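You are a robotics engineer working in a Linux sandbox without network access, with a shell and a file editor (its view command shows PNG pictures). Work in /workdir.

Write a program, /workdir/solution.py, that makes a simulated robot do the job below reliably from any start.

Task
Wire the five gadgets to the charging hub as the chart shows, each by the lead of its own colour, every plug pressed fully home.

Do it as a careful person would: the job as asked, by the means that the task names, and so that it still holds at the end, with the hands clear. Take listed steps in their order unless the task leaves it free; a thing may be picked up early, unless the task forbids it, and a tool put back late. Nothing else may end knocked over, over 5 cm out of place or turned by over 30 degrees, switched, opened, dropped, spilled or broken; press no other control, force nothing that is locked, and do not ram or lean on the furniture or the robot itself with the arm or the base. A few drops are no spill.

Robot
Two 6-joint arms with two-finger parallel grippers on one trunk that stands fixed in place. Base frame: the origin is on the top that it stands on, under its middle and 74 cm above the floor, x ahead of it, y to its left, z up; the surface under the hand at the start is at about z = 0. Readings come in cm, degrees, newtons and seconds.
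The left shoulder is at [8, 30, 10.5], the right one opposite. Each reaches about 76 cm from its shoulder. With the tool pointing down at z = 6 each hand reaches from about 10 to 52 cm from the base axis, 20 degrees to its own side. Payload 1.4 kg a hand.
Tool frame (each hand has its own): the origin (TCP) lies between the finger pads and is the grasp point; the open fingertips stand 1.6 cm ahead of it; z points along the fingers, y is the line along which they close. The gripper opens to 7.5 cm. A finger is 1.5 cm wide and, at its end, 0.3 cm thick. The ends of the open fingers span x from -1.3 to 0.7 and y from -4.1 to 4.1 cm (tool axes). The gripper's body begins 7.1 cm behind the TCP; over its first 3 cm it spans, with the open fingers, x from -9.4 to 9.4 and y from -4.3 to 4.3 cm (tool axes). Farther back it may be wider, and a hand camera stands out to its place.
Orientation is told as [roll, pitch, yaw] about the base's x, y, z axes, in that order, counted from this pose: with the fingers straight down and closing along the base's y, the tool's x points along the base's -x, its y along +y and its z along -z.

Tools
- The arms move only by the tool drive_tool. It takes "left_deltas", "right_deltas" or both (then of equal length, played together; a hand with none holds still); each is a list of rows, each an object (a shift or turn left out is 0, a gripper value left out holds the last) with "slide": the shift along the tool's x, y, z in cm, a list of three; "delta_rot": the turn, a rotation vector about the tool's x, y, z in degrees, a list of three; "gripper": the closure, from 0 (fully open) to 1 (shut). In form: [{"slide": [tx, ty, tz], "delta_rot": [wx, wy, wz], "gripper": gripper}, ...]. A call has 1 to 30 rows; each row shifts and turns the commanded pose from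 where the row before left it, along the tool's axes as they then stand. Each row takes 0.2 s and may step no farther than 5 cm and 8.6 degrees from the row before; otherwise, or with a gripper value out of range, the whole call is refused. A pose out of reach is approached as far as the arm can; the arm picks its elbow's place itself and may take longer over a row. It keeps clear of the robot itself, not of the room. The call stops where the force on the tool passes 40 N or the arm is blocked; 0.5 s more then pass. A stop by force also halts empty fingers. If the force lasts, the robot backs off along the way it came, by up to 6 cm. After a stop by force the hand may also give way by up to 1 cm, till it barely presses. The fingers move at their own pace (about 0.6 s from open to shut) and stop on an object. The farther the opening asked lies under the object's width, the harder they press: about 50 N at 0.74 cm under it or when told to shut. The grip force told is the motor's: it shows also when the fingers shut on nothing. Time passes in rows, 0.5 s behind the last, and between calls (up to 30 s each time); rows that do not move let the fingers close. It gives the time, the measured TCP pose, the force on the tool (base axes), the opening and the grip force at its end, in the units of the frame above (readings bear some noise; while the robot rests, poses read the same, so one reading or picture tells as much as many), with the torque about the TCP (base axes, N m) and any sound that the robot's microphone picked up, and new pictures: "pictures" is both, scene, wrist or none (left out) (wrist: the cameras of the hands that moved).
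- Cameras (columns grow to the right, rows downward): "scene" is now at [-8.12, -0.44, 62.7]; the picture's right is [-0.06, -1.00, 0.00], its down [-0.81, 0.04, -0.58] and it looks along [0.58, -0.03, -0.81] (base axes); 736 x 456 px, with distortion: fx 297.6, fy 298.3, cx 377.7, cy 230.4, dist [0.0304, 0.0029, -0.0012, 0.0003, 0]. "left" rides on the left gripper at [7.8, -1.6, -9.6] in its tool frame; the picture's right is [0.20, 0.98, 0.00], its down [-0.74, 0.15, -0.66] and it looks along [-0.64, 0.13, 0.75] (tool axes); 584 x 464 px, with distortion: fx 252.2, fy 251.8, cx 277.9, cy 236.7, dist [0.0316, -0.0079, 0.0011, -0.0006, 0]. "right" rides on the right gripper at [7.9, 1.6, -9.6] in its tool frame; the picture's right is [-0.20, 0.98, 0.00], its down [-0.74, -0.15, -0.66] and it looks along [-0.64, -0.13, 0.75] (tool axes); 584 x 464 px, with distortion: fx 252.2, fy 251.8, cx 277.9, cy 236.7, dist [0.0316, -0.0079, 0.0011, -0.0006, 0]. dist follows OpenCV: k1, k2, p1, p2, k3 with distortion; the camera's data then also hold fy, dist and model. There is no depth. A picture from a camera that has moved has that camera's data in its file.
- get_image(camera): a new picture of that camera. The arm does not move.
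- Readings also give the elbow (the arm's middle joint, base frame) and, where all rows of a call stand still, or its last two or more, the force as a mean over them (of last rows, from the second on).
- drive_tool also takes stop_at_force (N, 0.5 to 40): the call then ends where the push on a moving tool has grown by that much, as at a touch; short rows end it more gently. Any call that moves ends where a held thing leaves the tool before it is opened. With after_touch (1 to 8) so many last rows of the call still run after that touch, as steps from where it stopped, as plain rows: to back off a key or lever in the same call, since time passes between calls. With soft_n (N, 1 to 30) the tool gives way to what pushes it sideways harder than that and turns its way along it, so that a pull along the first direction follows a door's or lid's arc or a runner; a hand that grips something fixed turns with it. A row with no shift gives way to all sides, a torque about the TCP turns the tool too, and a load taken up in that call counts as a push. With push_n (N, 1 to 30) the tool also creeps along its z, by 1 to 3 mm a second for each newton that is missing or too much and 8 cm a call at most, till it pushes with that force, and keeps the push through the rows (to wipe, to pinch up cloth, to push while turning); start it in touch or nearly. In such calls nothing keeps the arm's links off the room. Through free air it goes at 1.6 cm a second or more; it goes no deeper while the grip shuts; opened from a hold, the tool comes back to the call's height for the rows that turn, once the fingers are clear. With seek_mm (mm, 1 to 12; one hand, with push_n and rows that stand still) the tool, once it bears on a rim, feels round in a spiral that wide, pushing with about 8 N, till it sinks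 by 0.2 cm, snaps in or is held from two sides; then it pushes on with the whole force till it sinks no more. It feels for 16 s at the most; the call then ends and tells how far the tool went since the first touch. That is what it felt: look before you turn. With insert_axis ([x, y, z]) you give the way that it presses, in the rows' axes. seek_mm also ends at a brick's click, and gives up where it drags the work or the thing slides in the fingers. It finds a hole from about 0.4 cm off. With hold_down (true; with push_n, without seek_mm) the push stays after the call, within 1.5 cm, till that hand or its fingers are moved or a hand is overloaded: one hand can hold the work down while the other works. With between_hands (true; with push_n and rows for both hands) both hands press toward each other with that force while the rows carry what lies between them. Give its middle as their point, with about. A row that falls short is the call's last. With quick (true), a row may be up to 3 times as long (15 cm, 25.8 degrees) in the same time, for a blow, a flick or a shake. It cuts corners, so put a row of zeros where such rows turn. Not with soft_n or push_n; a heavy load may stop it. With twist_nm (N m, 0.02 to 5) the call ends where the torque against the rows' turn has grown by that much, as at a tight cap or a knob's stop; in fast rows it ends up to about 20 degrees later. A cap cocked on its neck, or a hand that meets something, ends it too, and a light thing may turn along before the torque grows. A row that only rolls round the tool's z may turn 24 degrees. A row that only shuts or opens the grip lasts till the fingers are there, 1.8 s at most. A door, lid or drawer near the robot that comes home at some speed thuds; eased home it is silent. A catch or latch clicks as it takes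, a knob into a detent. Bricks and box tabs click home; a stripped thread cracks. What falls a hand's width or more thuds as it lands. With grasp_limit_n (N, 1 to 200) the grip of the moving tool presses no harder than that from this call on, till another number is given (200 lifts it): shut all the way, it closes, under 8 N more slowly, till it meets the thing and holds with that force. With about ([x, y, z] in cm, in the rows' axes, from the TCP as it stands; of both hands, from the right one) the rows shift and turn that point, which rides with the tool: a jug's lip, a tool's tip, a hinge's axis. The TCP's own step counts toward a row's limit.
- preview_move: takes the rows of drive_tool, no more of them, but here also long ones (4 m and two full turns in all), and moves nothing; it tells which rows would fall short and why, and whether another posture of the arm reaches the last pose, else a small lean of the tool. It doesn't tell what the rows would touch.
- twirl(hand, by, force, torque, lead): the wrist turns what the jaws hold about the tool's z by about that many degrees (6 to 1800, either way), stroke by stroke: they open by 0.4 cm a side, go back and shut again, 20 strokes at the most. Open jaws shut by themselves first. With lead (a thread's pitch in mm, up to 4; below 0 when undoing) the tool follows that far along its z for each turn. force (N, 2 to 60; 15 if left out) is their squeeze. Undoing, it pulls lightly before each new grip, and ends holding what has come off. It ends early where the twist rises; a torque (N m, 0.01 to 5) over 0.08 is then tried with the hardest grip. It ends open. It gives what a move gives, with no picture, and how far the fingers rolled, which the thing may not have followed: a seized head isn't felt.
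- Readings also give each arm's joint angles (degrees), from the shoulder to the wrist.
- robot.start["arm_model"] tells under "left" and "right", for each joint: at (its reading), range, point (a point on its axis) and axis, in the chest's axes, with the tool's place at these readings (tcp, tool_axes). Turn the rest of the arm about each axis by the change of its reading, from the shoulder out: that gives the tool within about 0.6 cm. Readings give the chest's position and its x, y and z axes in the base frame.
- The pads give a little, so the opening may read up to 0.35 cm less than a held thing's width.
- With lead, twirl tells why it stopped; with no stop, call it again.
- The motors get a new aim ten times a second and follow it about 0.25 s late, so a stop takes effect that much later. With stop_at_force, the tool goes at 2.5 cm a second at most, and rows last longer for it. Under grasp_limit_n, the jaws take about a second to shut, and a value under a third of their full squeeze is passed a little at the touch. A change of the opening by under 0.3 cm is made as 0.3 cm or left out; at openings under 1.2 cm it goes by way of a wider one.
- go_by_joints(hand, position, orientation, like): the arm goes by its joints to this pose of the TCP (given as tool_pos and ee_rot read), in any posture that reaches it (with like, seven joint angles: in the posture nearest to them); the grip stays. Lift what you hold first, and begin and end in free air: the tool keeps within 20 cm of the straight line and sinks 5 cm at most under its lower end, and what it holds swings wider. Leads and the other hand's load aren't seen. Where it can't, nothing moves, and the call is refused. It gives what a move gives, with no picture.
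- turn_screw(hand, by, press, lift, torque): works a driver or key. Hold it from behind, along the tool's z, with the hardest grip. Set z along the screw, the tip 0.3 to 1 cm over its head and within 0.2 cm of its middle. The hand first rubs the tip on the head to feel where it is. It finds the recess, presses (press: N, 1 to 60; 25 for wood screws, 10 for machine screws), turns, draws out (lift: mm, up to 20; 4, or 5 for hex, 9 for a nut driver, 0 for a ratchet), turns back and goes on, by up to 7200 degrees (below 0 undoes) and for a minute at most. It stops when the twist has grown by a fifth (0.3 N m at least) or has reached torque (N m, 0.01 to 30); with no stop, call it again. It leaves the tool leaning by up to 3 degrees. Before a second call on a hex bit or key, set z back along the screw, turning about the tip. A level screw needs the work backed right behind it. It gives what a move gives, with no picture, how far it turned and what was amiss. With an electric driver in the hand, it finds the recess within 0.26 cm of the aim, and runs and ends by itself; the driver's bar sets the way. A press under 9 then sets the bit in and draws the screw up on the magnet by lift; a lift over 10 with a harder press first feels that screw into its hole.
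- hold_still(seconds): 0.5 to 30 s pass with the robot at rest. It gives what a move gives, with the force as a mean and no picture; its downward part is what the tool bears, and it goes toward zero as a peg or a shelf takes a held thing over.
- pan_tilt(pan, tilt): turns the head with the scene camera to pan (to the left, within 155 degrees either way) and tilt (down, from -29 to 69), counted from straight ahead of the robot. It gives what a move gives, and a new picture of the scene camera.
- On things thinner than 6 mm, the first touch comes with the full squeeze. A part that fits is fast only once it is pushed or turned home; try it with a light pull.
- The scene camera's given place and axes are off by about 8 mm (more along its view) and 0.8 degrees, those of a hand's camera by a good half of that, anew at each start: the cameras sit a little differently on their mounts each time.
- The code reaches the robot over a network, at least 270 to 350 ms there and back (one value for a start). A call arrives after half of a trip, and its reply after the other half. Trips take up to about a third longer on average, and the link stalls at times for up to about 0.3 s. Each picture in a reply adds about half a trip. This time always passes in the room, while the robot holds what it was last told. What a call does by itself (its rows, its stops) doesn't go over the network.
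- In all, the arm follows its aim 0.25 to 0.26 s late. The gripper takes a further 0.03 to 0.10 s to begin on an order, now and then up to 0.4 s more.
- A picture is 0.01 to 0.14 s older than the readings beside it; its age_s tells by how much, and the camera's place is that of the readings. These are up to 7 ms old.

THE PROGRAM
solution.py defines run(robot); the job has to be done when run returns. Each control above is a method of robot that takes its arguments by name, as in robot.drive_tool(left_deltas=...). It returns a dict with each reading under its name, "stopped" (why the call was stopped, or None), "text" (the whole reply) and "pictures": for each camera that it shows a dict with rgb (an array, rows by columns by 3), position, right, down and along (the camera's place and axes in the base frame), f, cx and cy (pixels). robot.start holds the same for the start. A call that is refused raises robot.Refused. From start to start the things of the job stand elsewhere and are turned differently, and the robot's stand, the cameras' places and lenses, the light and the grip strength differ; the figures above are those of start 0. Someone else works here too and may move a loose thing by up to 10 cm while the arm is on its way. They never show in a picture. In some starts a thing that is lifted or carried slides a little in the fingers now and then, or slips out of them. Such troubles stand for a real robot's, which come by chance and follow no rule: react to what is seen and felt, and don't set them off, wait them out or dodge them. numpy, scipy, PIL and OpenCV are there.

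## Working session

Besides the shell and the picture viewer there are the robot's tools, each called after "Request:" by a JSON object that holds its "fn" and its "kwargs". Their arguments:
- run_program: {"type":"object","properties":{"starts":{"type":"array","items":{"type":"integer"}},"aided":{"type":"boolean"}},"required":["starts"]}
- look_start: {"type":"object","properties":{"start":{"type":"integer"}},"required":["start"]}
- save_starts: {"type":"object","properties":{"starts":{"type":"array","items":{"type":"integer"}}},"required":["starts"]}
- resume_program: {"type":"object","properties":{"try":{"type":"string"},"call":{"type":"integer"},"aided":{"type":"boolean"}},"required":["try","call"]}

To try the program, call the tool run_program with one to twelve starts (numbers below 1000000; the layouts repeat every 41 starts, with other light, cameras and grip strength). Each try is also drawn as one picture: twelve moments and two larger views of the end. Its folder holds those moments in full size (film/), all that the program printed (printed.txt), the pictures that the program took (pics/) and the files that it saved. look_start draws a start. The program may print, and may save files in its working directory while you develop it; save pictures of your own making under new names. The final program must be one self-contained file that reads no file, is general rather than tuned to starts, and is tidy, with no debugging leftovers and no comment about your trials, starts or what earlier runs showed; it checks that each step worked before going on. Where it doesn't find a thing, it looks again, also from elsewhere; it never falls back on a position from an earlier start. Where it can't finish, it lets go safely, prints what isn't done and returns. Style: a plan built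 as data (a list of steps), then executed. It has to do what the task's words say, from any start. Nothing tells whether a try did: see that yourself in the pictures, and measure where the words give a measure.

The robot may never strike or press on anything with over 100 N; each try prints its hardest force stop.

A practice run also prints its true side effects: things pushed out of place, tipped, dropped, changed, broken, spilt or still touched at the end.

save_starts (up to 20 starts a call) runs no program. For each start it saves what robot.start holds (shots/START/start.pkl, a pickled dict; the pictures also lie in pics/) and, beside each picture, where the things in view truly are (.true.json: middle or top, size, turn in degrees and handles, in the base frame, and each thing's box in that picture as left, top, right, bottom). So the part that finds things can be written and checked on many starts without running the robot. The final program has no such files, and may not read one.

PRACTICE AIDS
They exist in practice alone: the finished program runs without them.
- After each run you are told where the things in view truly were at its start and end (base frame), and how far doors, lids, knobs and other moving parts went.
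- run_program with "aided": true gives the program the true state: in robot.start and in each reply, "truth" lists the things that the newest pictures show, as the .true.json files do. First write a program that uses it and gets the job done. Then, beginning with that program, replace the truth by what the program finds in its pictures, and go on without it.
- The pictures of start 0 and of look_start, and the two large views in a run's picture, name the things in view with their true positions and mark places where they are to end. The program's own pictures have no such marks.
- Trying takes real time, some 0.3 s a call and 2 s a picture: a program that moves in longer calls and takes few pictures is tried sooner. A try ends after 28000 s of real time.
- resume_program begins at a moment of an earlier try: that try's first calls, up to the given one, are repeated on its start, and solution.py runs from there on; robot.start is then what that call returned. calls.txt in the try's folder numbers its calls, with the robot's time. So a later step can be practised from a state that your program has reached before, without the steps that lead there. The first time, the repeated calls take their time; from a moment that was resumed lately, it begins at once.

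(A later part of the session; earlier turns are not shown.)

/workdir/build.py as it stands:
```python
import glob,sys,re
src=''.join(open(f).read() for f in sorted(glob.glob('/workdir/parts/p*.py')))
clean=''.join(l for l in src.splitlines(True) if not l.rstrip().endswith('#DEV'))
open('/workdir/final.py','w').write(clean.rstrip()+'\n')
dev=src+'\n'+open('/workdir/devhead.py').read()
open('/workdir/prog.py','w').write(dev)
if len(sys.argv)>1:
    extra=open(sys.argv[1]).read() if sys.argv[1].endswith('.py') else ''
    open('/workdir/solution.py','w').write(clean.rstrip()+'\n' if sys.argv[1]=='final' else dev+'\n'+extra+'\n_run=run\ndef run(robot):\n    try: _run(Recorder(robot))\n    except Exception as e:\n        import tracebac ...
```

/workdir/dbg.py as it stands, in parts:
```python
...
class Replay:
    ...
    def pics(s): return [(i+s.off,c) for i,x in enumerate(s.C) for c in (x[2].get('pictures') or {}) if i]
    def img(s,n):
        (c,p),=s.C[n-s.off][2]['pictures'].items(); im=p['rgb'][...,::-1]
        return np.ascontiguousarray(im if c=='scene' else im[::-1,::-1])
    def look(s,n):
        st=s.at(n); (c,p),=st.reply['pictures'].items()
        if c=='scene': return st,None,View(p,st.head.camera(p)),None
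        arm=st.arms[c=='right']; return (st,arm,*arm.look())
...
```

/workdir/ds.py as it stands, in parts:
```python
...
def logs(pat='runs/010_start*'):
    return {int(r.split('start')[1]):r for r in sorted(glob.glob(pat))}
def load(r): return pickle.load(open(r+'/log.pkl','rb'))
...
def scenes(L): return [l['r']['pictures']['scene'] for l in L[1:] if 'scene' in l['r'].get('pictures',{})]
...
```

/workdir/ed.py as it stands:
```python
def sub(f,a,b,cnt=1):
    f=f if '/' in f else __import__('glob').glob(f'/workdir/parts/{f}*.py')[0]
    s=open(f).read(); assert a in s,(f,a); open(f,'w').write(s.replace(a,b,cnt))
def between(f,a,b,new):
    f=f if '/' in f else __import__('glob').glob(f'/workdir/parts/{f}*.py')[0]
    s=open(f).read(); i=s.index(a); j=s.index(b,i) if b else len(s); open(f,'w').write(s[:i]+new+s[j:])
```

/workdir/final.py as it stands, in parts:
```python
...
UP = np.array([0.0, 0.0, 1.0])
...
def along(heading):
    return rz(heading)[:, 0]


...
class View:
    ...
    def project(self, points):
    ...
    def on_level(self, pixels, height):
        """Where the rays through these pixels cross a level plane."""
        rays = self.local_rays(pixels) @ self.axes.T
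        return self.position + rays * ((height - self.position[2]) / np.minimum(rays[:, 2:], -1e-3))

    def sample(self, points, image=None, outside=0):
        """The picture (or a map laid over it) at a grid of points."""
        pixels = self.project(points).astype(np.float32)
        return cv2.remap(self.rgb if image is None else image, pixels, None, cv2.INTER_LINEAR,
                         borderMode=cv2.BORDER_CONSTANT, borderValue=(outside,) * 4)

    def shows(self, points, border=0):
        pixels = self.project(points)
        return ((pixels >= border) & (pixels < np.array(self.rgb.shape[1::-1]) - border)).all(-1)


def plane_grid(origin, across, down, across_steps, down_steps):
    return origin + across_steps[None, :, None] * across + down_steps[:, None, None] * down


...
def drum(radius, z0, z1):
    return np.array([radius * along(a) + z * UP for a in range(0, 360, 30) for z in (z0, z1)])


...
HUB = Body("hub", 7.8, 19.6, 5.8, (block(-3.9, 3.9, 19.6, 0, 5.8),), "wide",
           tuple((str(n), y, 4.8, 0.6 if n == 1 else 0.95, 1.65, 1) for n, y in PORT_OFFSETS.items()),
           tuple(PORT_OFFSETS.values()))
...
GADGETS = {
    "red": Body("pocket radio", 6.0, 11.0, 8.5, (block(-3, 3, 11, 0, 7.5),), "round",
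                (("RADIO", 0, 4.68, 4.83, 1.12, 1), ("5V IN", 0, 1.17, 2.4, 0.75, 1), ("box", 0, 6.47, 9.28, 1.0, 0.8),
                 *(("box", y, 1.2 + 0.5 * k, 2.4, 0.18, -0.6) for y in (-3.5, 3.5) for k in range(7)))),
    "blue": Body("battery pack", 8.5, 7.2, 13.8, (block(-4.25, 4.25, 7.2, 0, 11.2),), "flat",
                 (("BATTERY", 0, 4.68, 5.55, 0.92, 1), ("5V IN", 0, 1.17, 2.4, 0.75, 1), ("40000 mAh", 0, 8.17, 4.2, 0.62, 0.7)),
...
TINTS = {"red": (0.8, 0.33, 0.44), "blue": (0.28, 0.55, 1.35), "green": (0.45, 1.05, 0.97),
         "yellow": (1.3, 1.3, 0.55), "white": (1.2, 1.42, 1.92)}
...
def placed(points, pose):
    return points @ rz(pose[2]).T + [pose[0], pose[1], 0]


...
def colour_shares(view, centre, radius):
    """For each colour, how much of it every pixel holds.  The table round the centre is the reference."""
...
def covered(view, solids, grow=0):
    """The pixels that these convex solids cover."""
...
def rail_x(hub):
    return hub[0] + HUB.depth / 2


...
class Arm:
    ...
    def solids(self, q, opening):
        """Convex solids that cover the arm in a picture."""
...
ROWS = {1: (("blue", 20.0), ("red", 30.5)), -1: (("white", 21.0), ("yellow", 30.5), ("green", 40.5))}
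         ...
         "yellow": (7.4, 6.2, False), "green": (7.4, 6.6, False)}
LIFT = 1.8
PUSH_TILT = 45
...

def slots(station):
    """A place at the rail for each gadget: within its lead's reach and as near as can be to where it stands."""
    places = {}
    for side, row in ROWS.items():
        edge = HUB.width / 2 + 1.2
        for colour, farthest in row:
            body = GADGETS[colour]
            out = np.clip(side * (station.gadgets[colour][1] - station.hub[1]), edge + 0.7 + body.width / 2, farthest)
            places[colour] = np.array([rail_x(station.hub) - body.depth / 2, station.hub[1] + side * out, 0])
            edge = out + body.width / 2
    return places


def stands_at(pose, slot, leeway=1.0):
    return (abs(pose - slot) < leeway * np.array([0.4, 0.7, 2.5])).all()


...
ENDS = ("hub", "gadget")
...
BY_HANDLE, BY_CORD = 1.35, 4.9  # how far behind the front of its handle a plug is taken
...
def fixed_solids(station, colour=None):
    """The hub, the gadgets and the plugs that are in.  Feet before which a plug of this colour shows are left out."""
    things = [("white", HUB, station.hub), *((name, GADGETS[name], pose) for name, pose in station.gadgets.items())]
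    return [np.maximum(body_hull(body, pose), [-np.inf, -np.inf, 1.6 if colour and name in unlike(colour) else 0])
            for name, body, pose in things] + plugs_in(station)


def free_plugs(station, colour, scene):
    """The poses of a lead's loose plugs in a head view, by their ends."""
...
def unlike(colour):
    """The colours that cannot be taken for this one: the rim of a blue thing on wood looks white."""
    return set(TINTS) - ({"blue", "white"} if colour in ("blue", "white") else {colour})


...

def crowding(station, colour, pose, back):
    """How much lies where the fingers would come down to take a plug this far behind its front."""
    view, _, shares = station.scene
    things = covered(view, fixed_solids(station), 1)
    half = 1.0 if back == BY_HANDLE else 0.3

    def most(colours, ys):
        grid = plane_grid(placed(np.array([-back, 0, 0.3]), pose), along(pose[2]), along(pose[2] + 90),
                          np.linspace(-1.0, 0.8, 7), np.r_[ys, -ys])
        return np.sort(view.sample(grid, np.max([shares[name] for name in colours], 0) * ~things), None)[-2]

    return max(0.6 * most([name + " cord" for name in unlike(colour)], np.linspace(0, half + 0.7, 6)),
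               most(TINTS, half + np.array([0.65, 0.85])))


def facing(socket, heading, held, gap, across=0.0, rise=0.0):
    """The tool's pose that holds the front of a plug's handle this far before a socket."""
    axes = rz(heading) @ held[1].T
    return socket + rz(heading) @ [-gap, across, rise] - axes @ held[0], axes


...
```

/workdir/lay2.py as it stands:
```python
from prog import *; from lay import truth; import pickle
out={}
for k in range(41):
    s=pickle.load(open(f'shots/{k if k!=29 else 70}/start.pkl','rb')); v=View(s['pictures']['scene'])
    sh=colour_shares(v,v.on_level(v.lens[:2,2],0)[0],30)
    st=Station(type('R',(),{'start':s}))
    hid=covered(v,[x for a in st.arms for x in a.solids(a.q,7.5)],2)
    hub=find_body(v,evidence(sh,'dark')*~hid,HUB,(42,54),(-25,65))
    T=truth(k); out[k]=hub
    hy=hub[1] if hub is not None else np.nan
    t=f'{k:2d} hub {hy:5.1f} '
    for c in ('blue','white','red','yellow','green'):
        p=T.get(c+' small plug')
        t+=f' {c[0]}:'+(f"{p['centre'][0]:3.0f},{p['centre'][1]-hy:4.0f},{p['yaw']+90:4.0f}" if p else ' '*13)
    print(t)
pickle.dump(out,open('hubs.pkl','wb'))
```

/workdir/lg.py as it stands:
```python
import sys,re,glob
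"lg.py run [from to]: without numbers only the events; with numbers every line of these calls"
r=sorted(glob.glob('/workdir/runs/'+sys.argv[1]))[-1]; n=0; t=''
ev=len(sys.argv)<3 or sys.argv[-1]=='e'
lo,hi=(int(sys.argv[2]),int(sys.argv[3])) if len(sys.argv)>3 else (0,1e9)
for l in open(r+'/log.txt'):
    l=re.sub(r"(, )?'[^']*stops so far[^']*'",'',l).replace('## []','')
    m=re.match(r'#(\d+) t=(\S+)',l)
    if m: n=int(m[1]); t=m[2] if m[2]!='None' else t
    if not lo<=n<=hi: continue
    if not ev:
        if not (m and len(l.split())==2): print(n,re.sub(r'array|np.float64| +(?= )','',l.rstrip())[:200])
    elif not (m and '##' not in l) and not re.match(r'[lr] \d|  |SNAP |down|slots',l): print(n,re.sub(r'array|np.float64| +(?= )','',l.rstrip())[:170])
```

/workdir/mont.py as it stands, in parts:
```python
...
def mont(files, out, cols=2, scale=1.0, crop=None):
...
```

View /workdir/start0/pics/000_scene.png

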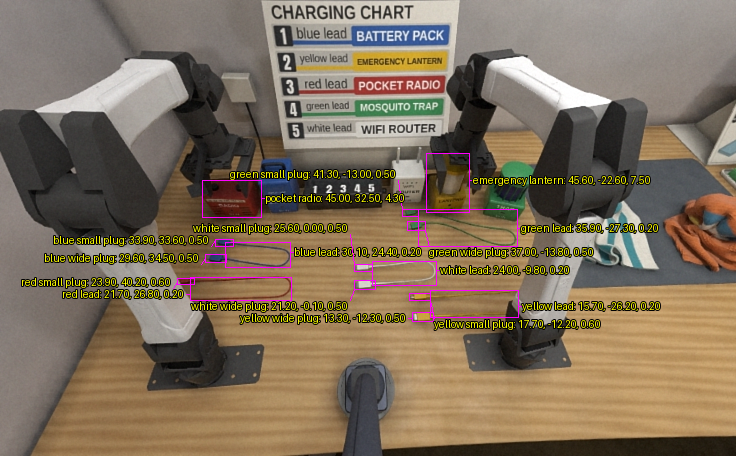

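```bash
cd /workdir && ls runs/018_start0 runs/018_start0/film | head -40; python3 lg.py 018_start0 | head -120; cat mont.py ds.py; python3 lay2.py
```

```text
runs/018_start0:
calls.pkl
calls.txt
film
film.png
log.txt
pics
printed.txt
solution.py
state100.pkl
state116.pkl
state117.pkl
state132.pkl
state153.pkl
state176.pkl
state198.pkl
state223.pkl
state245.pkl
state266.pkl
state288.pkl
state300.pkl
state301.pkl
state85.pkl
state86.pkl

runs/018_start0/film:
00_103s.png
01_130s.png
02_168s.png
03_209s.png
04_249s.png
05_296s.png
06_346s.png
07_431s.png
08_512s.png
09_658s.png
10_801s.png
11_864s.png
86 STEP plug the green lead into the mosquito trap
87 crowding [0.17, 0.22]
87 RELAY green gadget [ 41.17 -11.71 104.82] [ 35.2 -20.71 0. ] right [-1.99 0.71 1.88] [ 0.34 -0.38 -0.86]
89 close look [ 41.17 -11.71 104.82] [([-0.21, 0.24, -3.87], 1.0, 1.44), ([-4.43, -0.53, -10.99], 1.0, 1.83)]
92 width 0.0 1.4
101 crowding [0.1, 0.2]
101 RELAY green gadget [ 42.68 -11.57 94.91] [ 35.2 -20.57 30. ] left [-0.71 0.71 1.88] [-0.34 -0.38 -0.86]
103 close look [ 42.68 -11.57 94.91] [([0.05, -0.1, -0.01], 1.0, 1.53)]
108 width 0.0 1.4
117 TROUBLE the green plug for the gadget is nowhere to be seen
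117 STEP plug the green lead into port 4
118 crowding [0.21, 0.18]
118 RELAY green hub [ 36.85 -12.6 102.49] [35.2 -6.6 0. ] right [-1.99 0. 1.74] [ 0.34 0. -0.94]
120 close look [ 36.85 -12.6 102.49] [([-0.44, 0.07, -0.1], 1.0, 1.83)]
124 width 1.72 1.8
133 crowding [0.21, 0.21]
133 TAKE green hub [36.03 -5.52 34.54] right
135 close look [36.03 -5.52 34.54] [([0.05, 0.33, -0.32], 0.94, 1.83)]
138 width 1.72 1.8
139 face [-0.17 0.14 -0.01] 0.77 [-5.72 0.05 5.35]
140 held [0.05 0.08] 0.79 0.86
141 face [0.11 0.13 0.07] 0.72 [-1.56 0.03 -0.05]
144 face [ 0.27 -0.28 0.05] 0.73 [ 0.33 -0.06 0.92]
144 touch [0.06 0.22 0.94] [-4.6 -1.6 0.3]
145 spiral [0. 0.] [0. 0.] [0.21 0.02 0.26] [-3.3 0. 0.5]
146 press 11 [ 0.71 -0.09 0.36] [-10.9 0.1 0.8] False
147 #147 t=390.3 ## ['heard: snap']
147 press 17 [ 1.22 -0.23 0.33] [-17.4 -1.6 -1.6] True
148 eased [ 0.92 -0.04 0.23] [-1.6 -1.1 -1.3]
150 STEP plug the blue lead into the battery pack
154 crowding [0.16, 0.11]
154 TAKE blue gadget [34.09 34.99 79.44] left
156 close look [34.09 34.99 79.44] [([-4.36, 1.06, -6.65], 1.0, 2.12), ([-0.06, 0.12, -0.42], 1.0, 1.45)]
159 width 1.3 1.4
160 face [-0.04 -0.01 -0.06] 0.74 [-5.77 0.04 5.61]
161 held [0.14 0.21] 0.77 0.92
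162 face [0.19 0.06 0.02] 0.58 [-1.39 0.09 0.25]
165 face [ 0.15 0.2 -0.01] 0.5 [-0.01 -0.14 0.59]
165 touch [-0.16 -0.34 0.62] [-3.5 -0.1 -0.2]
166 spiral [0. 0.] [0. 0.] [0.06 0.04 0.01] [-2.7 -0.4 0.4]
167 spiral [0. 0.] [0.03 0.01] [0.08 0.06 0.01] [-2.1 0. -0.4]
168 spiral [ 0. -0.3] [0.08 0.02] [ 0.14 -0.01 0.01] [-4.1 0.4 2.5]
169 press 11 [ 0.45 -0.1 0.15] [-13.3 1.3 1.5] False
170 #170 t=467.5 ## ['heard: snap']
170 press 17 [ 0.87 -0.17 0.26] [-18.1 -0.9 1.1] True
171 eased [ 0.6 0.01 -0.01] [-1.4 -0.8 0.9]
173 STEP plug the blue lead into port 1
177 crowding [0.1, 0.21]
177 TAKE blue hub [29.83 34.73 68.36] left
179 close look [29.83 34.73 68.36] [([-0.09, 0.1, 1.62], 1.0, 1.91)]
184 width 1.7 1.8
185 face [-0.23 -0.04 0.05] 0.78 [-5.61 0.09 5.43]
186 held [0.15 0.21] 0.78 0.73
187 face [-0.01 0.08 0.04] 0.71 [-1.63 -0.04 -0.1 ]
190 face [0.26 0.15 0.07] 0.69 [ 0.3 -0.19 0.81]
190 touch [ 0.03 -0.34 0.77] [-4.8 -0.2 0.9]
191 spiral [0. 0.] [0. 0.] [ 0.23 -0.03 0.07] [-2.2 0.5 -1. ]
192 #192 t=529.5 ## ['heard: snap']
192 press 11 [ 0.93 -0.12 0.11] [-8.4 -0.1 -2.5] True
193 eased [ 0.84 -0.05 0.04] [-0.6 0.2 -1.1]
195 STEP plug the white lead into the wifi router
199 crowding [0.14, 0.16]
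199 TAKE white gadget [25.46 1.25 98.57] right
201 close look [25.46 1.25 98.57] [([-0.17, 0.66, -9.33], 1.0, 1.6), ([-4.67, 0.63, -16.06], 1.0, 2.17)]
206 width 1.3 1.4
207 face [ 0.4 -0.17 -0.15] 0.59 [-5.81 -0.04 5.45]
208 held [0.07 0.03] 0.43 0.69
209 face [ 0.15 0.32 -0.06] 0.47 [-1.61 -0.11 -0.11]
212 face [ 0.1 -0.18 -0.04] 0.46 [-0.43 -0.01 0.35]
212 touch [-0.54 0.17 0.33] [-2.3 0.4 -1. ]
213 spiral [0. 0.] [0. 0.] [0.07 0.05 0.08] [-1.7 -0.2 -1.2]
214 spiral [0. 0.] [0.04 0.07] [ 0.09 -0.03 0.08] [-2.9 0.1 0.2]
215 spiral [ 0. -0.3] [0.01 0.13] [0.09 0.02 0.09] [-5.1 -1.6 1.7]
216 press 11 [0.34 0. 0.21] [-12.4 0.2 2. ] False
217 #217 t=607.9 ## ['heard: snap']
217 press 17 [ 0.91 -0.17 0.26] [-15.9 -0.9 0.1] True
218 eased [0.63 0.03 0.09] [-3.8 -1.1 0.4]
220 STEP plug the white lead into port 5
224 crowding [0.09, 0.1]
224 TAKE white hub [ 21.05 1.27 106.2 ] right
226 close look [ 21.05 1.27 106.2 ] [([-0.51, 0.69, 2.89], 1.0, 2.04)]
229 width 1.74 1.8
231 face [ 0.18 0.1 -0.12] 0.72 [-5.7 0.04 5.31]
232 held [0.07 0.05] 0.55 0.9
233 face [-0.22 0.15 0.06] 0.76 [-1.48 0.17 0.13]
236 face [ 0.25 -0.22 0.05] 0.77 [0.19 0.1 0.86]
236 touch [-0.06 0.32 0.87] [-3.5 0.6 -0.4]
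237 spiral [0. 0.] [0. 0.] [ 0.19 -0.02 0.18] [-3.2 0.1 1. ]
238 press 11 [ 0.53 -0.11 0.18] [-11. -1. -0.6] False
239 #239 t=674.5 ## ['heard: snap']
239 press 17 [ 1.2 -0.15 0.29] [-16.5 -0.3 -1.5] True
240 eased [ 0.93 -0.03 0.16] [-4.2 -2.1 -2.1]
242 STEP plug the red lead into the pocket radio
246 crowding [0.2, 0.14]
246 TAKE red gadget [24.01 41.4 86.72] left
248 close look [24.01 41.4 86.72] [([-4.57, 0.26, -5.6], 1.0, 1.95), ([-0.27, 0.32, 3.88], 0.98, 1.04)]
251 width 1.11 1.2
252 face [-0.17 0.25 0.03] 0.67 [-5.55 -0.06 5.47]
253 held [0.14 0.21] 0.71 0.88
254 face [-0.03 -0.16 -0.07] 0.52 [-1.62 -0.14 -0.11]
257 face [ 0.28 -0.03 -0.02] 0.44 [0.35 0.12 0.85]
257 touch [0.35 0.12 0.85] [-5.3 0. 0.3]
258 spiral [0. 0.] [0. 0.] [ 0.27 -0. 0.19] [-1.7 -0.1 -0.3]
259 press 11 [ 0.71 -0.09 0.37] [-11. -0.3 0.5] False
260 #260 t=738.9 ## ['heard: snap']
260 press 17 [ 1.23 -0.15 0.47] [-16.8 -0.6 0.9] True
261 eased [0.99 0.05 0.29] [-1.7 -0.2 -1.1]
263 STEP plug the red lead into port 3
267 crowding [0.07, 0.13]
267 TAKE red hub [19.5 41.45 85.29] left
269 close look [19.5 41.45 85.29] [([-0.17, 0.49, 4.2], 0.97, 1.69)]
272 width 1.7 1.8
273 face [-0.17 -0.12 0.06] 0.78 [-5.7 0.37 5.6 ]
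274 held [0.13 0.17] 0.7 0.8
275 face [-0.06 0.14 0.07] 0.68 [-1.62 0.15 -0.31]
278 face [0.21 0.14 0.09] 0.68 [ 0.29 -0.09 0.96]
278 touch [ 0.07 -0.22 0.94] [-4.4 1.5 0.2]
279 spiral [0. 0.] [0. 0.] [ 0.05 -0.08 -0.08] [-2.1 -1.4 -0.1]
280 spiral [0. 0.] [-0.06 -0.06] [ 0.12 0.03 -0.09] [-1.8 -0.7 -1.2]
281 press 11 [ 0.53 -0.1 0.01] [-10.7 -0.1 0.3] False
import sys, cv2, numpy as np
def mont(files, out, cols=2, scale=1.0, crop=None):
    ims=[]
    for f in files:
        im=cv2.imread(f) if isinstance(f,str) else f
        if crop: im=im[crop[1]:crop[3],crop[0]:crop[2]]
        if scale!=1: im=cv2.resize(im,None,fx=scale,fy=scale,interpolation=cv2.INTER_CUBIC if scale>1 else cv2.INTER_AREA)
        ims.append(im)
    h=max(i.shape[0] for i in ims); w=max(i.shape[1] for i in ims)
    rows=(len(ims)+cols-1)//cols
    M=np.zeros((rows*h,cols*w,3),np.uint8)
    for k,i in enumerate(ims):
        M[k//cols*h:k//cols*h+i.shape[0],k%cols*w:k%cols*w+i.shape[1]]=i
    cv2.imwrite(out,M)
import pickle,glob,numpy as np
def logs(pat='runs/010_start*'):
    return {int(r.split('start')[1]):r for r in sorted(glob.glob(pat))}
def load(r): return pickle.load(open(r+'/log.pkl','rb'))
def alltruth(L):
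    T={}
    for l in L:
        for t in l['r'].get('truth',[]): T[t['name']]=t
    return T
def scenes(L): return [l['r']['pictures']['scene'] for l in L[1:] if 'scene' in l['r'].get('pictures',{})]
def calls(r):
    out=[]
    with open(r+'/calls.pkl','rb') as f:
        while True:
            try: out.append(pickle.load(f))
            except EOFError: return out
 0 hub   6.3  b: 34,  27,  80 w: 26,  -6,  94 r: 24,  34,  90 y: 18, -19,  91 g: 41, -19, 102
 1 hub  41.3  b: 43,  39,  58 w: 32,   8,  76 r: 16,  25,  71 y: 18, -13, 105 g: 40, -17, 119
 2 hub  10.5  b: 27,  25,  91 w: 22, -11,  91 r:              y: 24, -24,  96 g: 36, -24, 106
 3 hub   4.0  b: 35,  21, 105 w: 32,   6,  77 r: 33,  37,  73 y: 22, -21,  99 g: 34, -18,  60
 4 hub   4.1  b: 32,  19,  50 w: 28,  -7, 113 r: 22,  25,  62 y: 27, -18, 114 g: 37, -17,  84
 5 hub   nan  b: 32, nan, 118 w: 28, nan,  52 r: 14, nan,  79 y: 25, nan, 107 g: 37, nan,  89
 6 hub  10.2  b: 32,  24, 109 w: 33,   6,  65 r: 19,  22, 106 y: 21, -20, 120 g: 35, -22,  60
 7 hub   3.6  b: 33,  23, 100 w: 33,  -8,  75 r: 23,  34, 114 y: 31, -25,  92 g: 36, -15,  86
 8 hub   3.1  b: 36,  31, 112 w: 38,   3, 117 r: 25,  24, 119 y: 15,  -9, 125 g: 36,  -5, 105
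 9 hub   6.5  b: 33,  18, 105 w: 33,   0, 107 r: 32,  41, 127 y: 26, -33,  56 g: 36, -26,  76
10 hub   4.2  b: 32,  24, 111 w: 25,  -2,  85 r: 31,  31,  60 y: 22, -20,  87 g: 35, -13,  78
11 hub  25.5  b: 23,  23,  92 w: 29,  -3,  68 r: 26,  30,  97 y: 16, -17,  76 g: 40, -15,  67
12 hub   nan  b: 34, nan,  94 w: 31, nan, 114 r: 17, nan,  66 y: 18, nan,  88 g: 33, nan,  89
13 hub   nan  b: 35, nan,  99 w: 26, nan, 116 r: 14, nan,  95 y: 27, nan,  78 g: 36, nan,  92
14 hub  -4.7  b: 46,  37,  76 w: 24,   0,  65 r: 24,  31, 118 y: 22, -22,  88 g: 47, -17, 109
15 hub   4.5  b: 37,  36, 128 w: 22,  -6, 111 r: 22,  32, 111 y: 24, -18,  94 g: 36,  -2, 123
16 hub  -6.2  b: 33,  22,  92 w: 37,  -6, 120 r: 21,  34,  66 y: 16, -10,  90 g: 35, -18,  96
17 hub  -6.2  b: 32,  20,  92 w: 27,  -0,  79 r: 34,  40,  92 y: 18, -13,  95 g: 37, -11, 115
18 hub   0.4  b: 37,  20, 110 w: 26, -11,  75 r: 28,  33,  82 y: 35, -15,  80 g: 34, -22,  97
19 hub  -0.3  b: 35,  27,  73 w: 28,  -2, 109 r: 19,  28,  85 y: 27, -27,  84 g: 39,  -4, 111
20 hub   4.4  b: 36,  18,  77 w: 30,  -5,  99 r: 26,  34, 119 y: 20, -17, 105 g: 34, -17,  95
21 hub  -4.7  b: 36,  26,  78 w: 37,   3,  77 r: 25,  30,  52 y: 20, -18,  95 g: 41,  -9,  95
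22 hub  24.9  b: 34,  21,  52 w: 23,  -5,  88 r: 21,  29,  97 y: 20, -21,  55 g: 40,  -7,  63
23 hub   4.8  b: 22,  25,  88 w: 23,  -7, 103 r:              y: 25, -24, 115 g: 37,  -4, 108
24 hub  -5.7  b: 32,  18,  89 w: 21,  -4, 113 r: 13,  24, 127 y: 24, -27,  72 g: 33,  -9,  68
25 hub   6.1  b: 44,  36,  67 w: 26,   1,  72 r: 18,  23, 111 y: 24, -23, 117 g: 39, -18,  93
26 hub  13.9  b: 34,  27, 129 w: 34,  -8,  77 r:              y: 16,  -9, 116 g: 32, -15,  89
27 hub   3.1  b: 35,  22,  73 w: 38,   5,  90 r: 36,  41, 122 y: 23, -20, 104 g: 36, -15,  69
28 hub   nan  b: 34, nan,  90 w: 36, nan,  97 r: 16, nan,  61 y: 35, nan,  57 g: 37, nan, 125
29 hub  23.9  b: 44,  30,  55 w: 31,  -4,  74 r: 26,  24, 118 y: 15, -12,  84 g: 35, -20,  86
30 hub   5.3  b: 35,  19,  79 w: 23,  -6,  66 r: 37,  32,  85 y: 27, -30,  80 g: 33, -13,  93
31 hub   5.5  b: 32,  19,  91 w: 38,   8, 114 r:              y: 24, -22, 113 g: 33, -19,  55
32 hub   5.9  b: 40,  28,  63 w: 23,   1,  59 r:              y: 37, -13, 112 g: 39, -21, 122
33 hub  15.2  b: 35,  25,  96 w: 31,   5, 111 r:              y: 16, -10,  71 g: 38, -19, 104
34 hub   5.4  b: 27,  24, 103 w: 24,   4, 105 r: 35,  34,  66 y: 19, -21, 104 g: 37,  -5,  67
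35 hub  -5.2  b: 32,  29,  85 w: 32,   2,  82 r: 20,  33,  90 y: 22, -24,  68 g: 35, -12,  73
36 hub   4.5  b: 27,  26,  82 w: 38,  -5, 114 r: 25,  36, 103 y: 24, -21,  98 g: 34, -19,  95
37 hub  25.9  b: 36,  27,  53 w: 29,  -3,  94 r: 37,  36,  54 y: 20, -19,  72 g: 34, -16,  70
38 hub  43.4  b: 32,  26,  90 w: 36,  -3, 104 r: 14,  30,  74 y: 26, -29,  66 g: 36, -17,  62
39 hub  -0.5  b: 36,  31,  95 w: 31,   6,  88 r: 26,  31,  95 y: 36, -22,  85 g: 31, -11, 127
40 hub   5.4  b: 34,  27,  94 w: 21,   5, 127 r: 26,  18,  58 y: 22, -10,  96 g: 42,  -7,  82
```

```bash
cd /workdir && ls runs/010_start42/pics | head -5; python3 -c "
from ds import *; from mont import mont
import cv2
L=logs(); ims=[]
for k in (42,46,47,52,43,48):
    s=scenes(load(L[k])); print(k,len(s))
    im=np.ascontiguousarray(s[0]['rgb'][...,::-1]); cv2.putText(im,str(k%41),(10,30),0,1,(0,0,255),2); ims.append(im)
mont(ims,'v/a.png',2)
"
```

```text
000_left.json
000_left.png
000_right.json
000_right.png
000_scene.json
42 4
46 4
47 4
52 4
43 4
48 4
```

View /workdir/v/a.png

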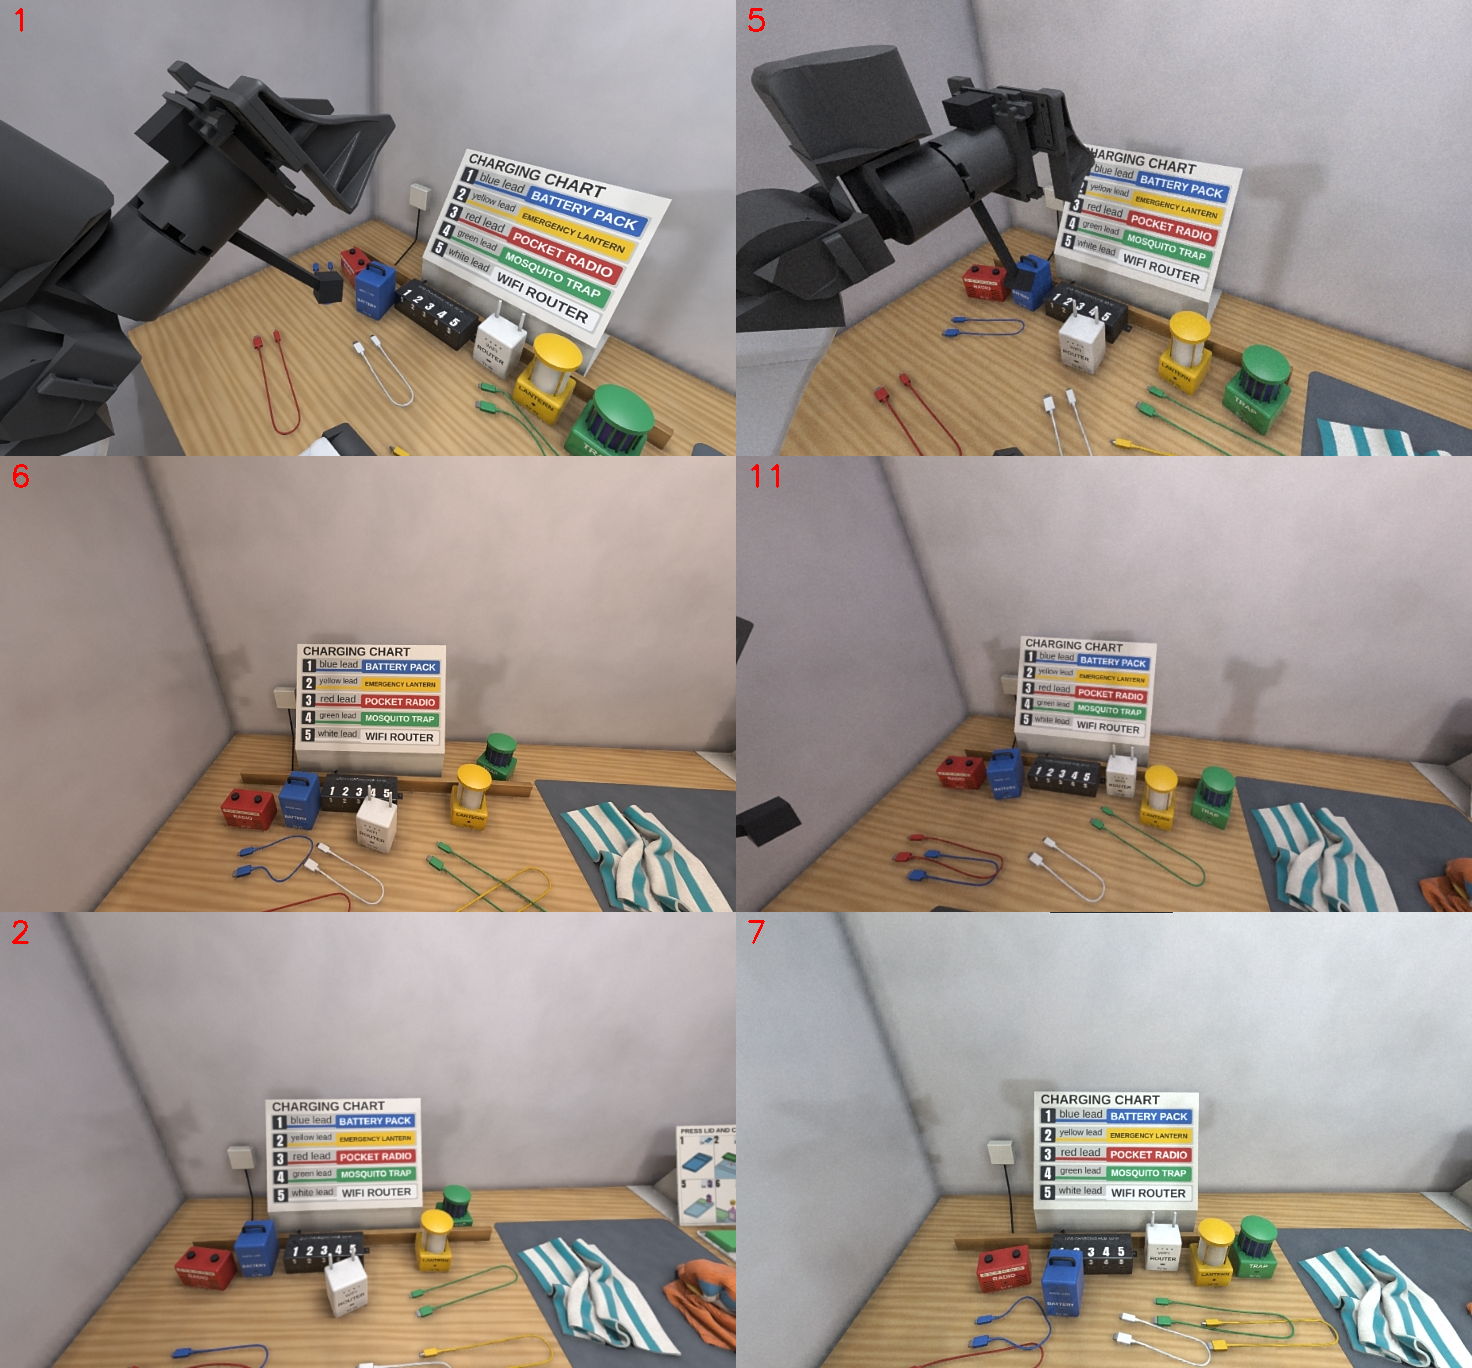

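```bash
cd /workdir && cat > e1.py <<'EOF'
from ed import *
# --- slots limited by reach
between('p7','def slots(station):','def stands_at','''def slots(station):
    """A place at the rail for each gadget: within reach of its lead and of an arm, and as near as can be to where it stands."""
    places = {}
    for side, row in ROWS.items():
        edge = HUB.width / 2 + 1.2
        too_far = max(side * station.hub[1] + row[-1][1] - FARTHEST_SOCKET, 0)
        for colour, farthest in row:
            body = GADGETS[colour]
            out = max(min(side * (station.gadgets[colour][1] - station.hub[1]), farthest - too_far), edge + 0.7 + body.width / 2)
            places[colour] = np.array([rail_x(station.hub) - body.depth / 2, station.hub[1] + side * out, 0])
            edge = out + body.width / 2
    return places


''')
sub('p7','LIFT = 1.8','FARTHEST_SOCKET = 73.0  # to the side\nLIFT = 1.8')

# --- crowding by place and breadth
between('p8','def crowding(','def facing','''def crowding(station, colour, pose, back=BY_HANDLE, breadth=2.0):
    """How much lies where the fingers would come down to take a plug or a cord this far behind a pose."""
    view, _, shares = station.scene
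    things = covered(view, fixed_solids(station), 1)

    def most(colours, ys):
        grid = plane_grid(placed(np.array([-back, 0, 0.3]), pose), along(pose[2]), along(pose[2] + 90),
                          np.linspace(-1.0, 0.8, 7), np.r_[ys, -ys])
        return np.sort(view.sample(grid, np.max([shares[name] for name in colours], 0) * ~things), None)[-2]

    return max(0.6 * most([name + " cord" for name in unlike(colour)], np.linspace(0, breadth / 2 + 0.7, 6)),
               most(TINTS, breadth / 2 + np.array([0.65, 0.85])))


def trace_lead(station, colour, start):
    """Follows a lead through the head view from a pose on it for as long as it shows.  Gives a pose for every cm."""
    view, hidden, shares = station.scene
    cord = shares[colour + " cord"] * ~(hidden | covered(view, fixed_solids(station, colour), 1))
    turns = np.array([kink + bend * np.arange(14) / 4 for kink in range(-24, 25, 6) for bend in range(-18, 19, 6)])
    arcs = np.cumsum([[along(angle) / 4 for angle in row] for row in turns], 1) + 0.2 * UP
    trace = [start]
    while len(trace) < 1.4 * GADGETS[colour].lead:
        scores = view.sample(placed(arcs, trace[-1]), cord).mean(1) - 0.002 * abs(turns).mean(1)
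        best = scores.argmax()
        if scores[best] < 0.35:
            break
        trace.append(np.r_[placed(arcs[best, 3], trace[-1])[:2], trace[-1][2] + turns[best, 4]])
    return np.array(trace)


def lead_from(station, colour, end):
    """The course of a lead from one of its plugs, lying or plugged in."""
    if (colour, end) not in station.plugged:
        pose = station.loose[colour][end]
        return trace_lead(station, colour, pose - 3.2 * along(pose[2]) + [0, 0, 180])
    _, pose, socket = station.socket(colour, end)
    view = station.scene[0]
    rear = view.on_level(view.project(socket - 3.6 * along(pose[2])), 0.2)[0]
    return trace_lead(station, colour, np.r_[rear[:2], pose[2] + 180])


''')
EOF
python3 e1.py && python3 build.py && cat > t_trace.py <<'EOF'
from dbg import *
import sys
ims=[]
for run,n in (('018_start0',87),('018_start0',199),('018_start0',301),('019_start0',None)):
    R=Replay(run)
    sc=[i for i,c in R.pics() if c=='scene']
    n=n if n in sc else sc[-1]
    st,_,view,_=R.look(n)
    hid=covered(view,[drum(4.5,0,25),*(s for a in st.arms for s in a.solids(a.q,a.opening))],1)
    st.scene=view,hid,colour_shares(view,st.hub-[15,0,0],25)
    st.loose={c:free_plugs(st,c,st.scene) for c in GADGETS}
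    im=cv2.resize(R.img(n),None,fx=3,fy=3,interpolation=cv2.INTER_CUBIC)
    for c in GADGETS:
        for e in ENDS:
            if (c,e) in st.plugged or e in st.loose[c]:
                T=lead_from(st,c,e); print(run,n,c,e,len(T))
                for p in view.project(T*[1,1,0]+0.2*UP): cv2.circle(im,tuple(((p+.5)*3).astype(int)),2 if e=='hub' else 4,(0,0,0) if e=='hub' else (255,0,255),-1 if e=='hub' else 1)
    ims.append(im[400:1100,450:1750])
mont(ims,'v/a.png',2,0.75)
EOF
python3 t_trace.py | tr '\n' ';'
```

```text
018_start0 87 red hub 50;018_start0 87 red gadget 50;018_start0 87 blue hub 36;018_start0 87 blue gadget 36;018_start0 87 white hub 36;018_start0 87 white gadget 36;018_start0 87 yellow hub 14;018_start0 87 yellow gadget 22;018_start0 87 green hub 56;018_start0 87 green gadget 56;018_start0 199 red hub 50;018_start0 199 red gadget 50;018_start0 199 blue hub 33;018_start0 199 blue gadget 33;018_start0 199 white hub 36;018_start0 199 white gadget 36;018_start0 199 yellow hub 14;018_start0 199 yellow gadget 22;018_start0 199 green hub 56;018_start0 199 green gadget 52;018_start0 301 red hub 17;018_start0 301 red gadget 19;018_start0 301 blue hub 33;018_start0 301 blue gadget 33;018_start0 301 white hub 33;018_start0 301 white gadget 33;018_start0 301 green hub 54;019_start0 549 red hub 50;019_start0 549 red gadget 50;019_start0 549 blue hub 36;019_start0 549 blue gadget 37;019_start0 549 white hub 36;019_start0 549 white gadget 36;019_start0 549 yellow hub 1;019_start0 549 yellow gadget 14;019_start0 549 green hub 54;019_start0 549 green gadget 54;
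```

View /workdir/v/a.png

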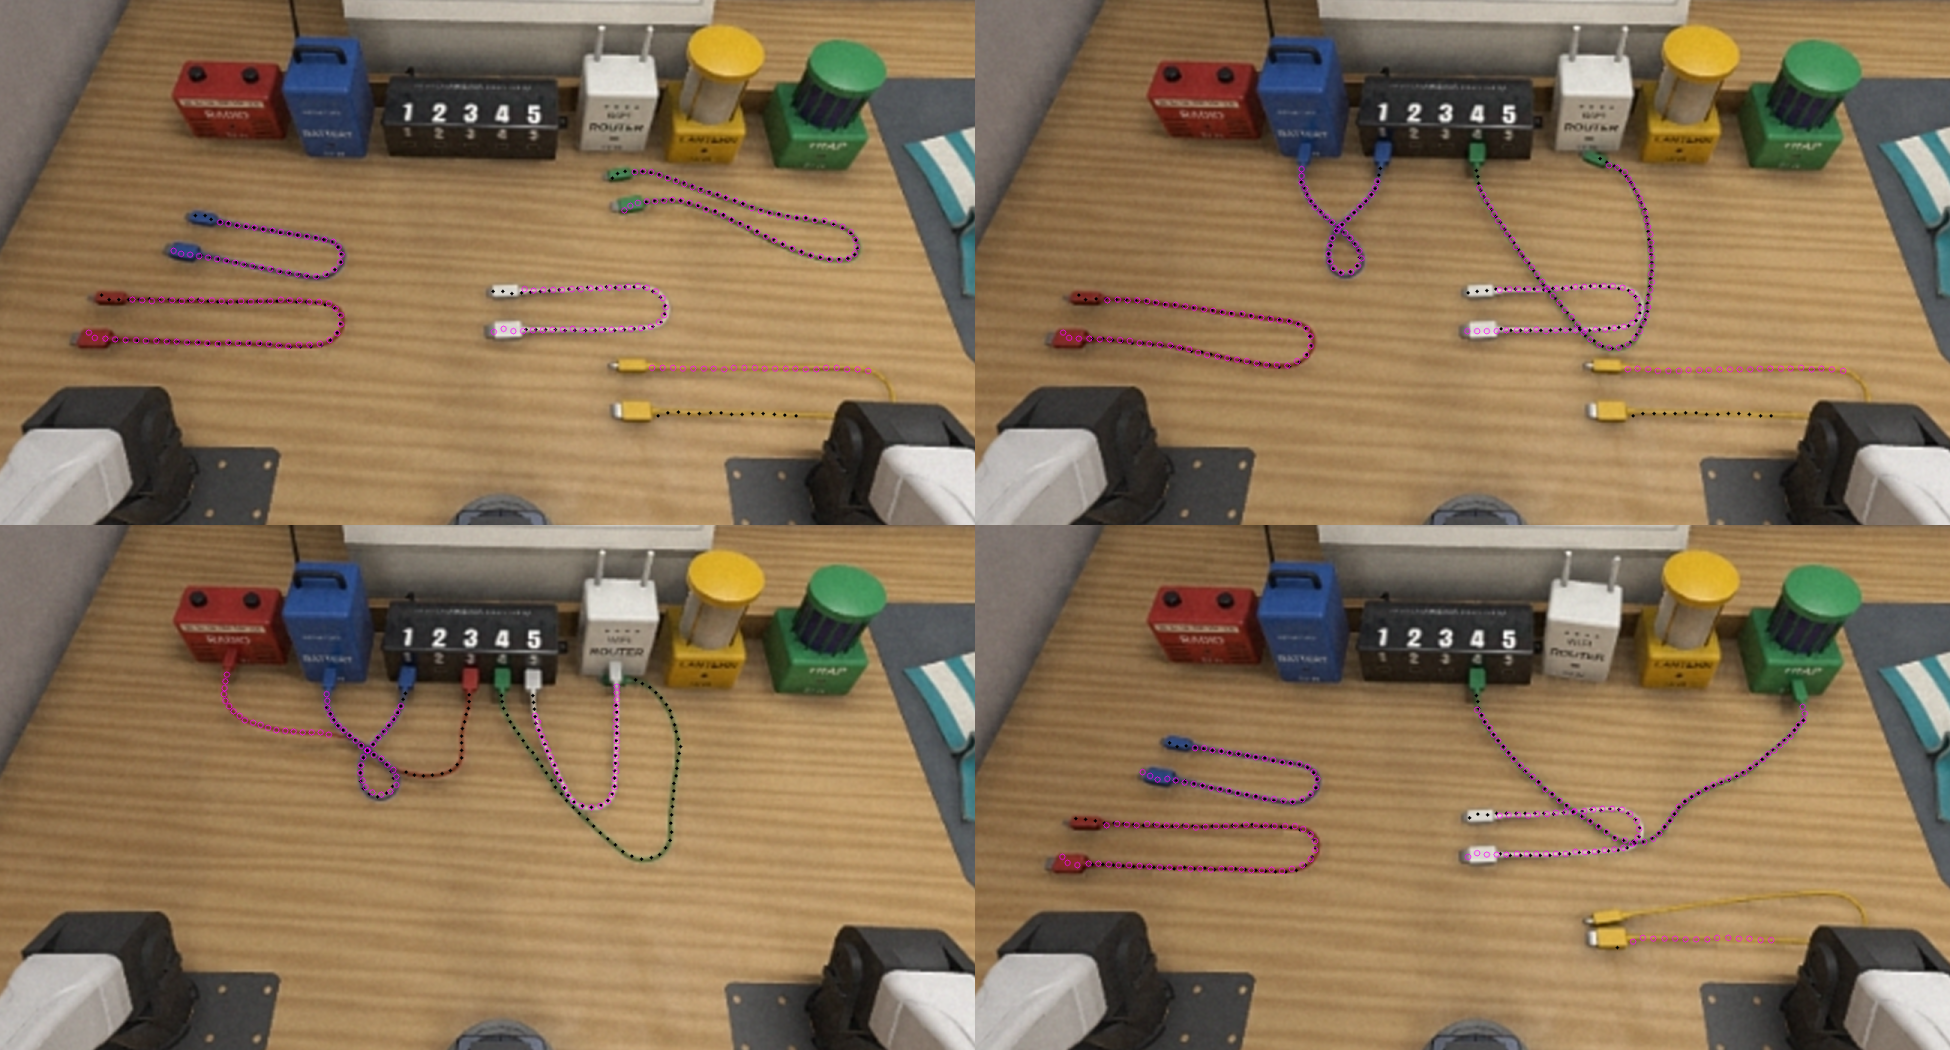

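```bash
cd /workdir && python3 lg.py 018_start0 282 330 | cut -c1-220; python3 lg.py 019_start0 545 560 | cut -c1-260
```

```text
282 #282 t=808.2 ## ['heard: snap']
282 l 13 [40.86 4.44 3.9 ] [ 3. -1. -3. -15.6 -8.7 0.4] [-14. -1.1 -2.9] 1.7
282 press 17 [ 1.08 -0.12 0.06] [-14. -1.1 -2.9] True
283 l 6 [40.59 4.57 3.79] [ 0.4 -0.3 -0.5 -2.2 -1.5 -0.2] [-0.8 1. -2.1] 1.7
283 eased [ 0.8 0. -0.07] [-0.8 1. -2.1]
284 l 4 [40.56 4.53 3.8 ] [ 0.1 0.2 -0.4 0.1 -0.1 -0. ] [-0.5 1.2 -0.2] 3.0
285 l 7 [36.62 4.53 10.68] [-0.2 -0.7 -0.6 0.2 -0.5 -0.5] [-0.6 2.6 -2. ] 3.0
285 STEP plug the yellow lead into the emergency lantern
286 l 8 [32.68 30.05 31.87] [ 0.6 -0.5 -0.3 0.6 0.8 0.7] [ 1. -0.3 -0.3] 3.0
287 #287 t=818.0 go_by_joints
288 l 22 [-14.69 30.34 75.23] [-0.3 -0.2 -0.8 -0.5 -0.2 0.2] [ 0.4 -0.9 -0.7] 3.0
288 SNAP 288
289 #289 t=824.6 pan_tilt scene
289  gadget red [48.39 32.33 0.1 ] 0.53 [-0.23 -0.35 -4.12]
289  gadget blue [47.09 20.52 -0.15] 0.66 [0.35 0.1 2.36]
289  gadget white [ 48.2 -12.21 1.16] 0.6 [ 0.04 -0.64 -20.54]
289  gadget yellow [ 47.33 -22.55 -0.08] 0.64 [ 0.03 -0.03 6.03]
289  gadget green [ 46.98 -35.66 0.51] 0.68 [ 0.27 -0.11 3.53]
289  plugs yellow [([17.6, -11.3, 87.2], 1.0, 1.43), ([13.1, -11.3, 86.8], 1.0, 1.85)]
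289  plugs green [([39.6, 0.3, 14.4], 0.08, 0.55), ([28.7, -5.2, -164.4], 0.01, 0.54), ([34.4, -2.6, 16.3], -0.03, 0.47)]
289 crowding [0.1, 0.1]
289 RELAY yellow gadget [ 17.61 -11.28 87.23] [ 29.2 -14.28 0. ] right [-2.65 0. 1.66] [ 0.67 0. -0.74]
290 r 22 [ 32.52 -29.95 32.49] [0.4 0.5 0.3 0.8 0.3 0. ] [-0.9 1.2 -0.1] 3.0
291 #291 t=836.9 right
291 r 14 [ 17.69 -13.89 8.38] [ 0.4 -0.4 0.7 -0.5 -0.5 -0.4] [ 1.4 -0.5 1.3] 2.71
291 close look [ 17.61 -11.28 87.23] [([-0.14, 0.91, 2.82], 1.0, 1.38), ([-4.39, 0.74, -10.52], 1.0, 2.03)]
292 r 3 [ 17.27 -13.73 3.11] [ 0.5 0.5 0.5 -0.8 -0.3 -0.1] [-0.3 -0.4 0.7] 2.71
293 r 1 [ 17.44 -13.61 3.33] [ 0.5 -0.1 -0.6 -0.5 0.6 0.4] [ 1.8 -2.2 0.2] 2.71
294 r 5 [ 17.35 -13.67 1.97] [ 0.1 1.2 1.9 -3. -0.6 0.2] [-1.2 -6.3 12.2] 2.71
294 down [-0.04 -0.05 0.31] [-1.2 -6.3 12.2]
295 r 1 [ 17.17 -13.44 1.95] [ 0.2 1. 1.6 -2.3 0.5 -0.4] [-0.6 -3.5 9.1] 1.09
295 width 1.09 1.2
296 #296 t=847.4 right ## ["right hand out of reach, approached as far as the arm can: row 17 (row 17: the arm would meet the robot's body; short by 0.4 cm and 4.0 degrees)"]
296 r 28 [ 22.82 -13.81 4.5 ] [19.3 11.9 -7.1 14.3 36.4 53. ] [ 1.1 -0.7 0.5] 1.09
296 TROUBLE the right arm stopped: it fell short
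297 #297 t=848.8 ## ["right hand out of reach, approached as far as the arm can: row 1 (row 1: the arm would meet the robot's body; short by 0.9 cm and 0.0 degrees)"]
297 r 4 [ 22.79 -13.78 4.5 ] [ 0.1 4.2 5.3 -8.9 0.1 0.1] [0.4 0.2 0.4] 1.09
297 let_go the right arm stopped: it fell short
297 STEP plug the yellow lead into port 2
298 r 8 [ 32.11 -30.03 31.42] [ 0.5 1.2 -2. 0.8 0.2 0. ] [-0.1 0.5 -2.4] 1.09
299 #299 t=852.4 go_by_joints
300 r 22 [-13.51 -28.98 75.29] [-0.1 -0.1 -0.9 -0.4 -0.2 0. ] [ 0. 0.1 -1.5] 1.09
300 SNAP 300
301 #301 t=859.1 pan_tilt scene
301  gadget red [48.34 32.33 0.35] 0.53 [-0.17 -0.39 -4.43]
301  gadget blue [47.1 20.54 -0.24] 0.66 [0.34 0.07 2.67]
301  gadget white [ 48.19 -12.25 0.58] 0.6 [ -0.23 -0.41 -25.74]
301  gadget yellow [ 47.33 -22.56 -0.18] 0.66 [ 0.09 -0.07 3.06]
301  gadget green [ 46.99 -35.71 -0.07] 0.68 [0.22 0.05 4.41]
301  plugs yellow []
301  plugs green [([40.4, 0.6, 12.0], 0.05, 0.63), ([38.8, -0.0, 15.9], 0.04, 0.49), ([28.4, -5.4, -162.1], 0.04, 0.54), ([34.6, -2.5, 16.0], -0.05, 0.48)]
301 TROUBLE the yellow plug for the hub is nowhere to be seen
301 SNAP 301
302 #302 t=863.4 pan_tilt scene
302  gadget red [48.39 32.33 -0.04] 0.54 [-0.21 -0.36 -4. ]
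302  gadget blue [47.11 20.56 0.27] 0.66 [0.33 0.08 2.17]
302  gadget white [ 48.2 -12.24 0.86] 0.6 [ -0.05 -0.7 -19.2 ]
302  gadget yellow [ 47.32 -22.57 -0.45] 0.65 [ 0.08 -0.06 2.89]
302  gadget green [ 46.97 -35.61 1.01] 0.67 [ 0.19 -0.18 -0.69]
545 r 7 [ 36.15 -36.14 11.04] [ 0. -0.2 -0.9 0.3 -0.1 -0.2] [ 0.4 2. -1.2] 2.6
546 r 6 [ 32.52 -30.06 31.47] [ 0.4 0. -0.9 0.5 0.1 0.5] [ 0.2 -1. -2.3] 2.6
547 #547 t=655.7 go_by_joints
548 r 22 [-13.56 -28.94 75.4 ] [ 0. -0.4 -0.4 -0.5 -0.2 -0.1] [ 0.4 -0.1 0.4] 2.6
548 SNAP 548
549 #549 t=662.5 pan_tilt scene
549  gadget red [48.36 32.49 0.37] 0.56 [ 0.13 -0.27 -7.63]
549  gadget blue [47.12 20.6 0.22] 0.73 [ 0.51 0.08 -0.83]
549  gadget white [ 47.6 -11.1 -9.12] 0.69 [ 0.59 -0.24 -10.13]
549  gadget yellow [ 47.32 -22.6 -0.78] 0.65 [0.02 0.01 7.21]
549  gadget green [ 46.96 -35.6 1.3 ] 0.47 [ 0.09 -0.16 -9.08]
```

```bash
cd /workdir && python3 -c "
from dbg import *
R=Replay('018_start0'); P=[(i,c) for i,c in R.pics() if i>=286]; print(P)
mont([R.img(i) for i,c in P[:4]],'v/a.png',2,0.9)"
```

```text
[(289, 'scene'), (291, 'right'), (296, 'right'), (301, 'scene'), (302, 'scene')]
```

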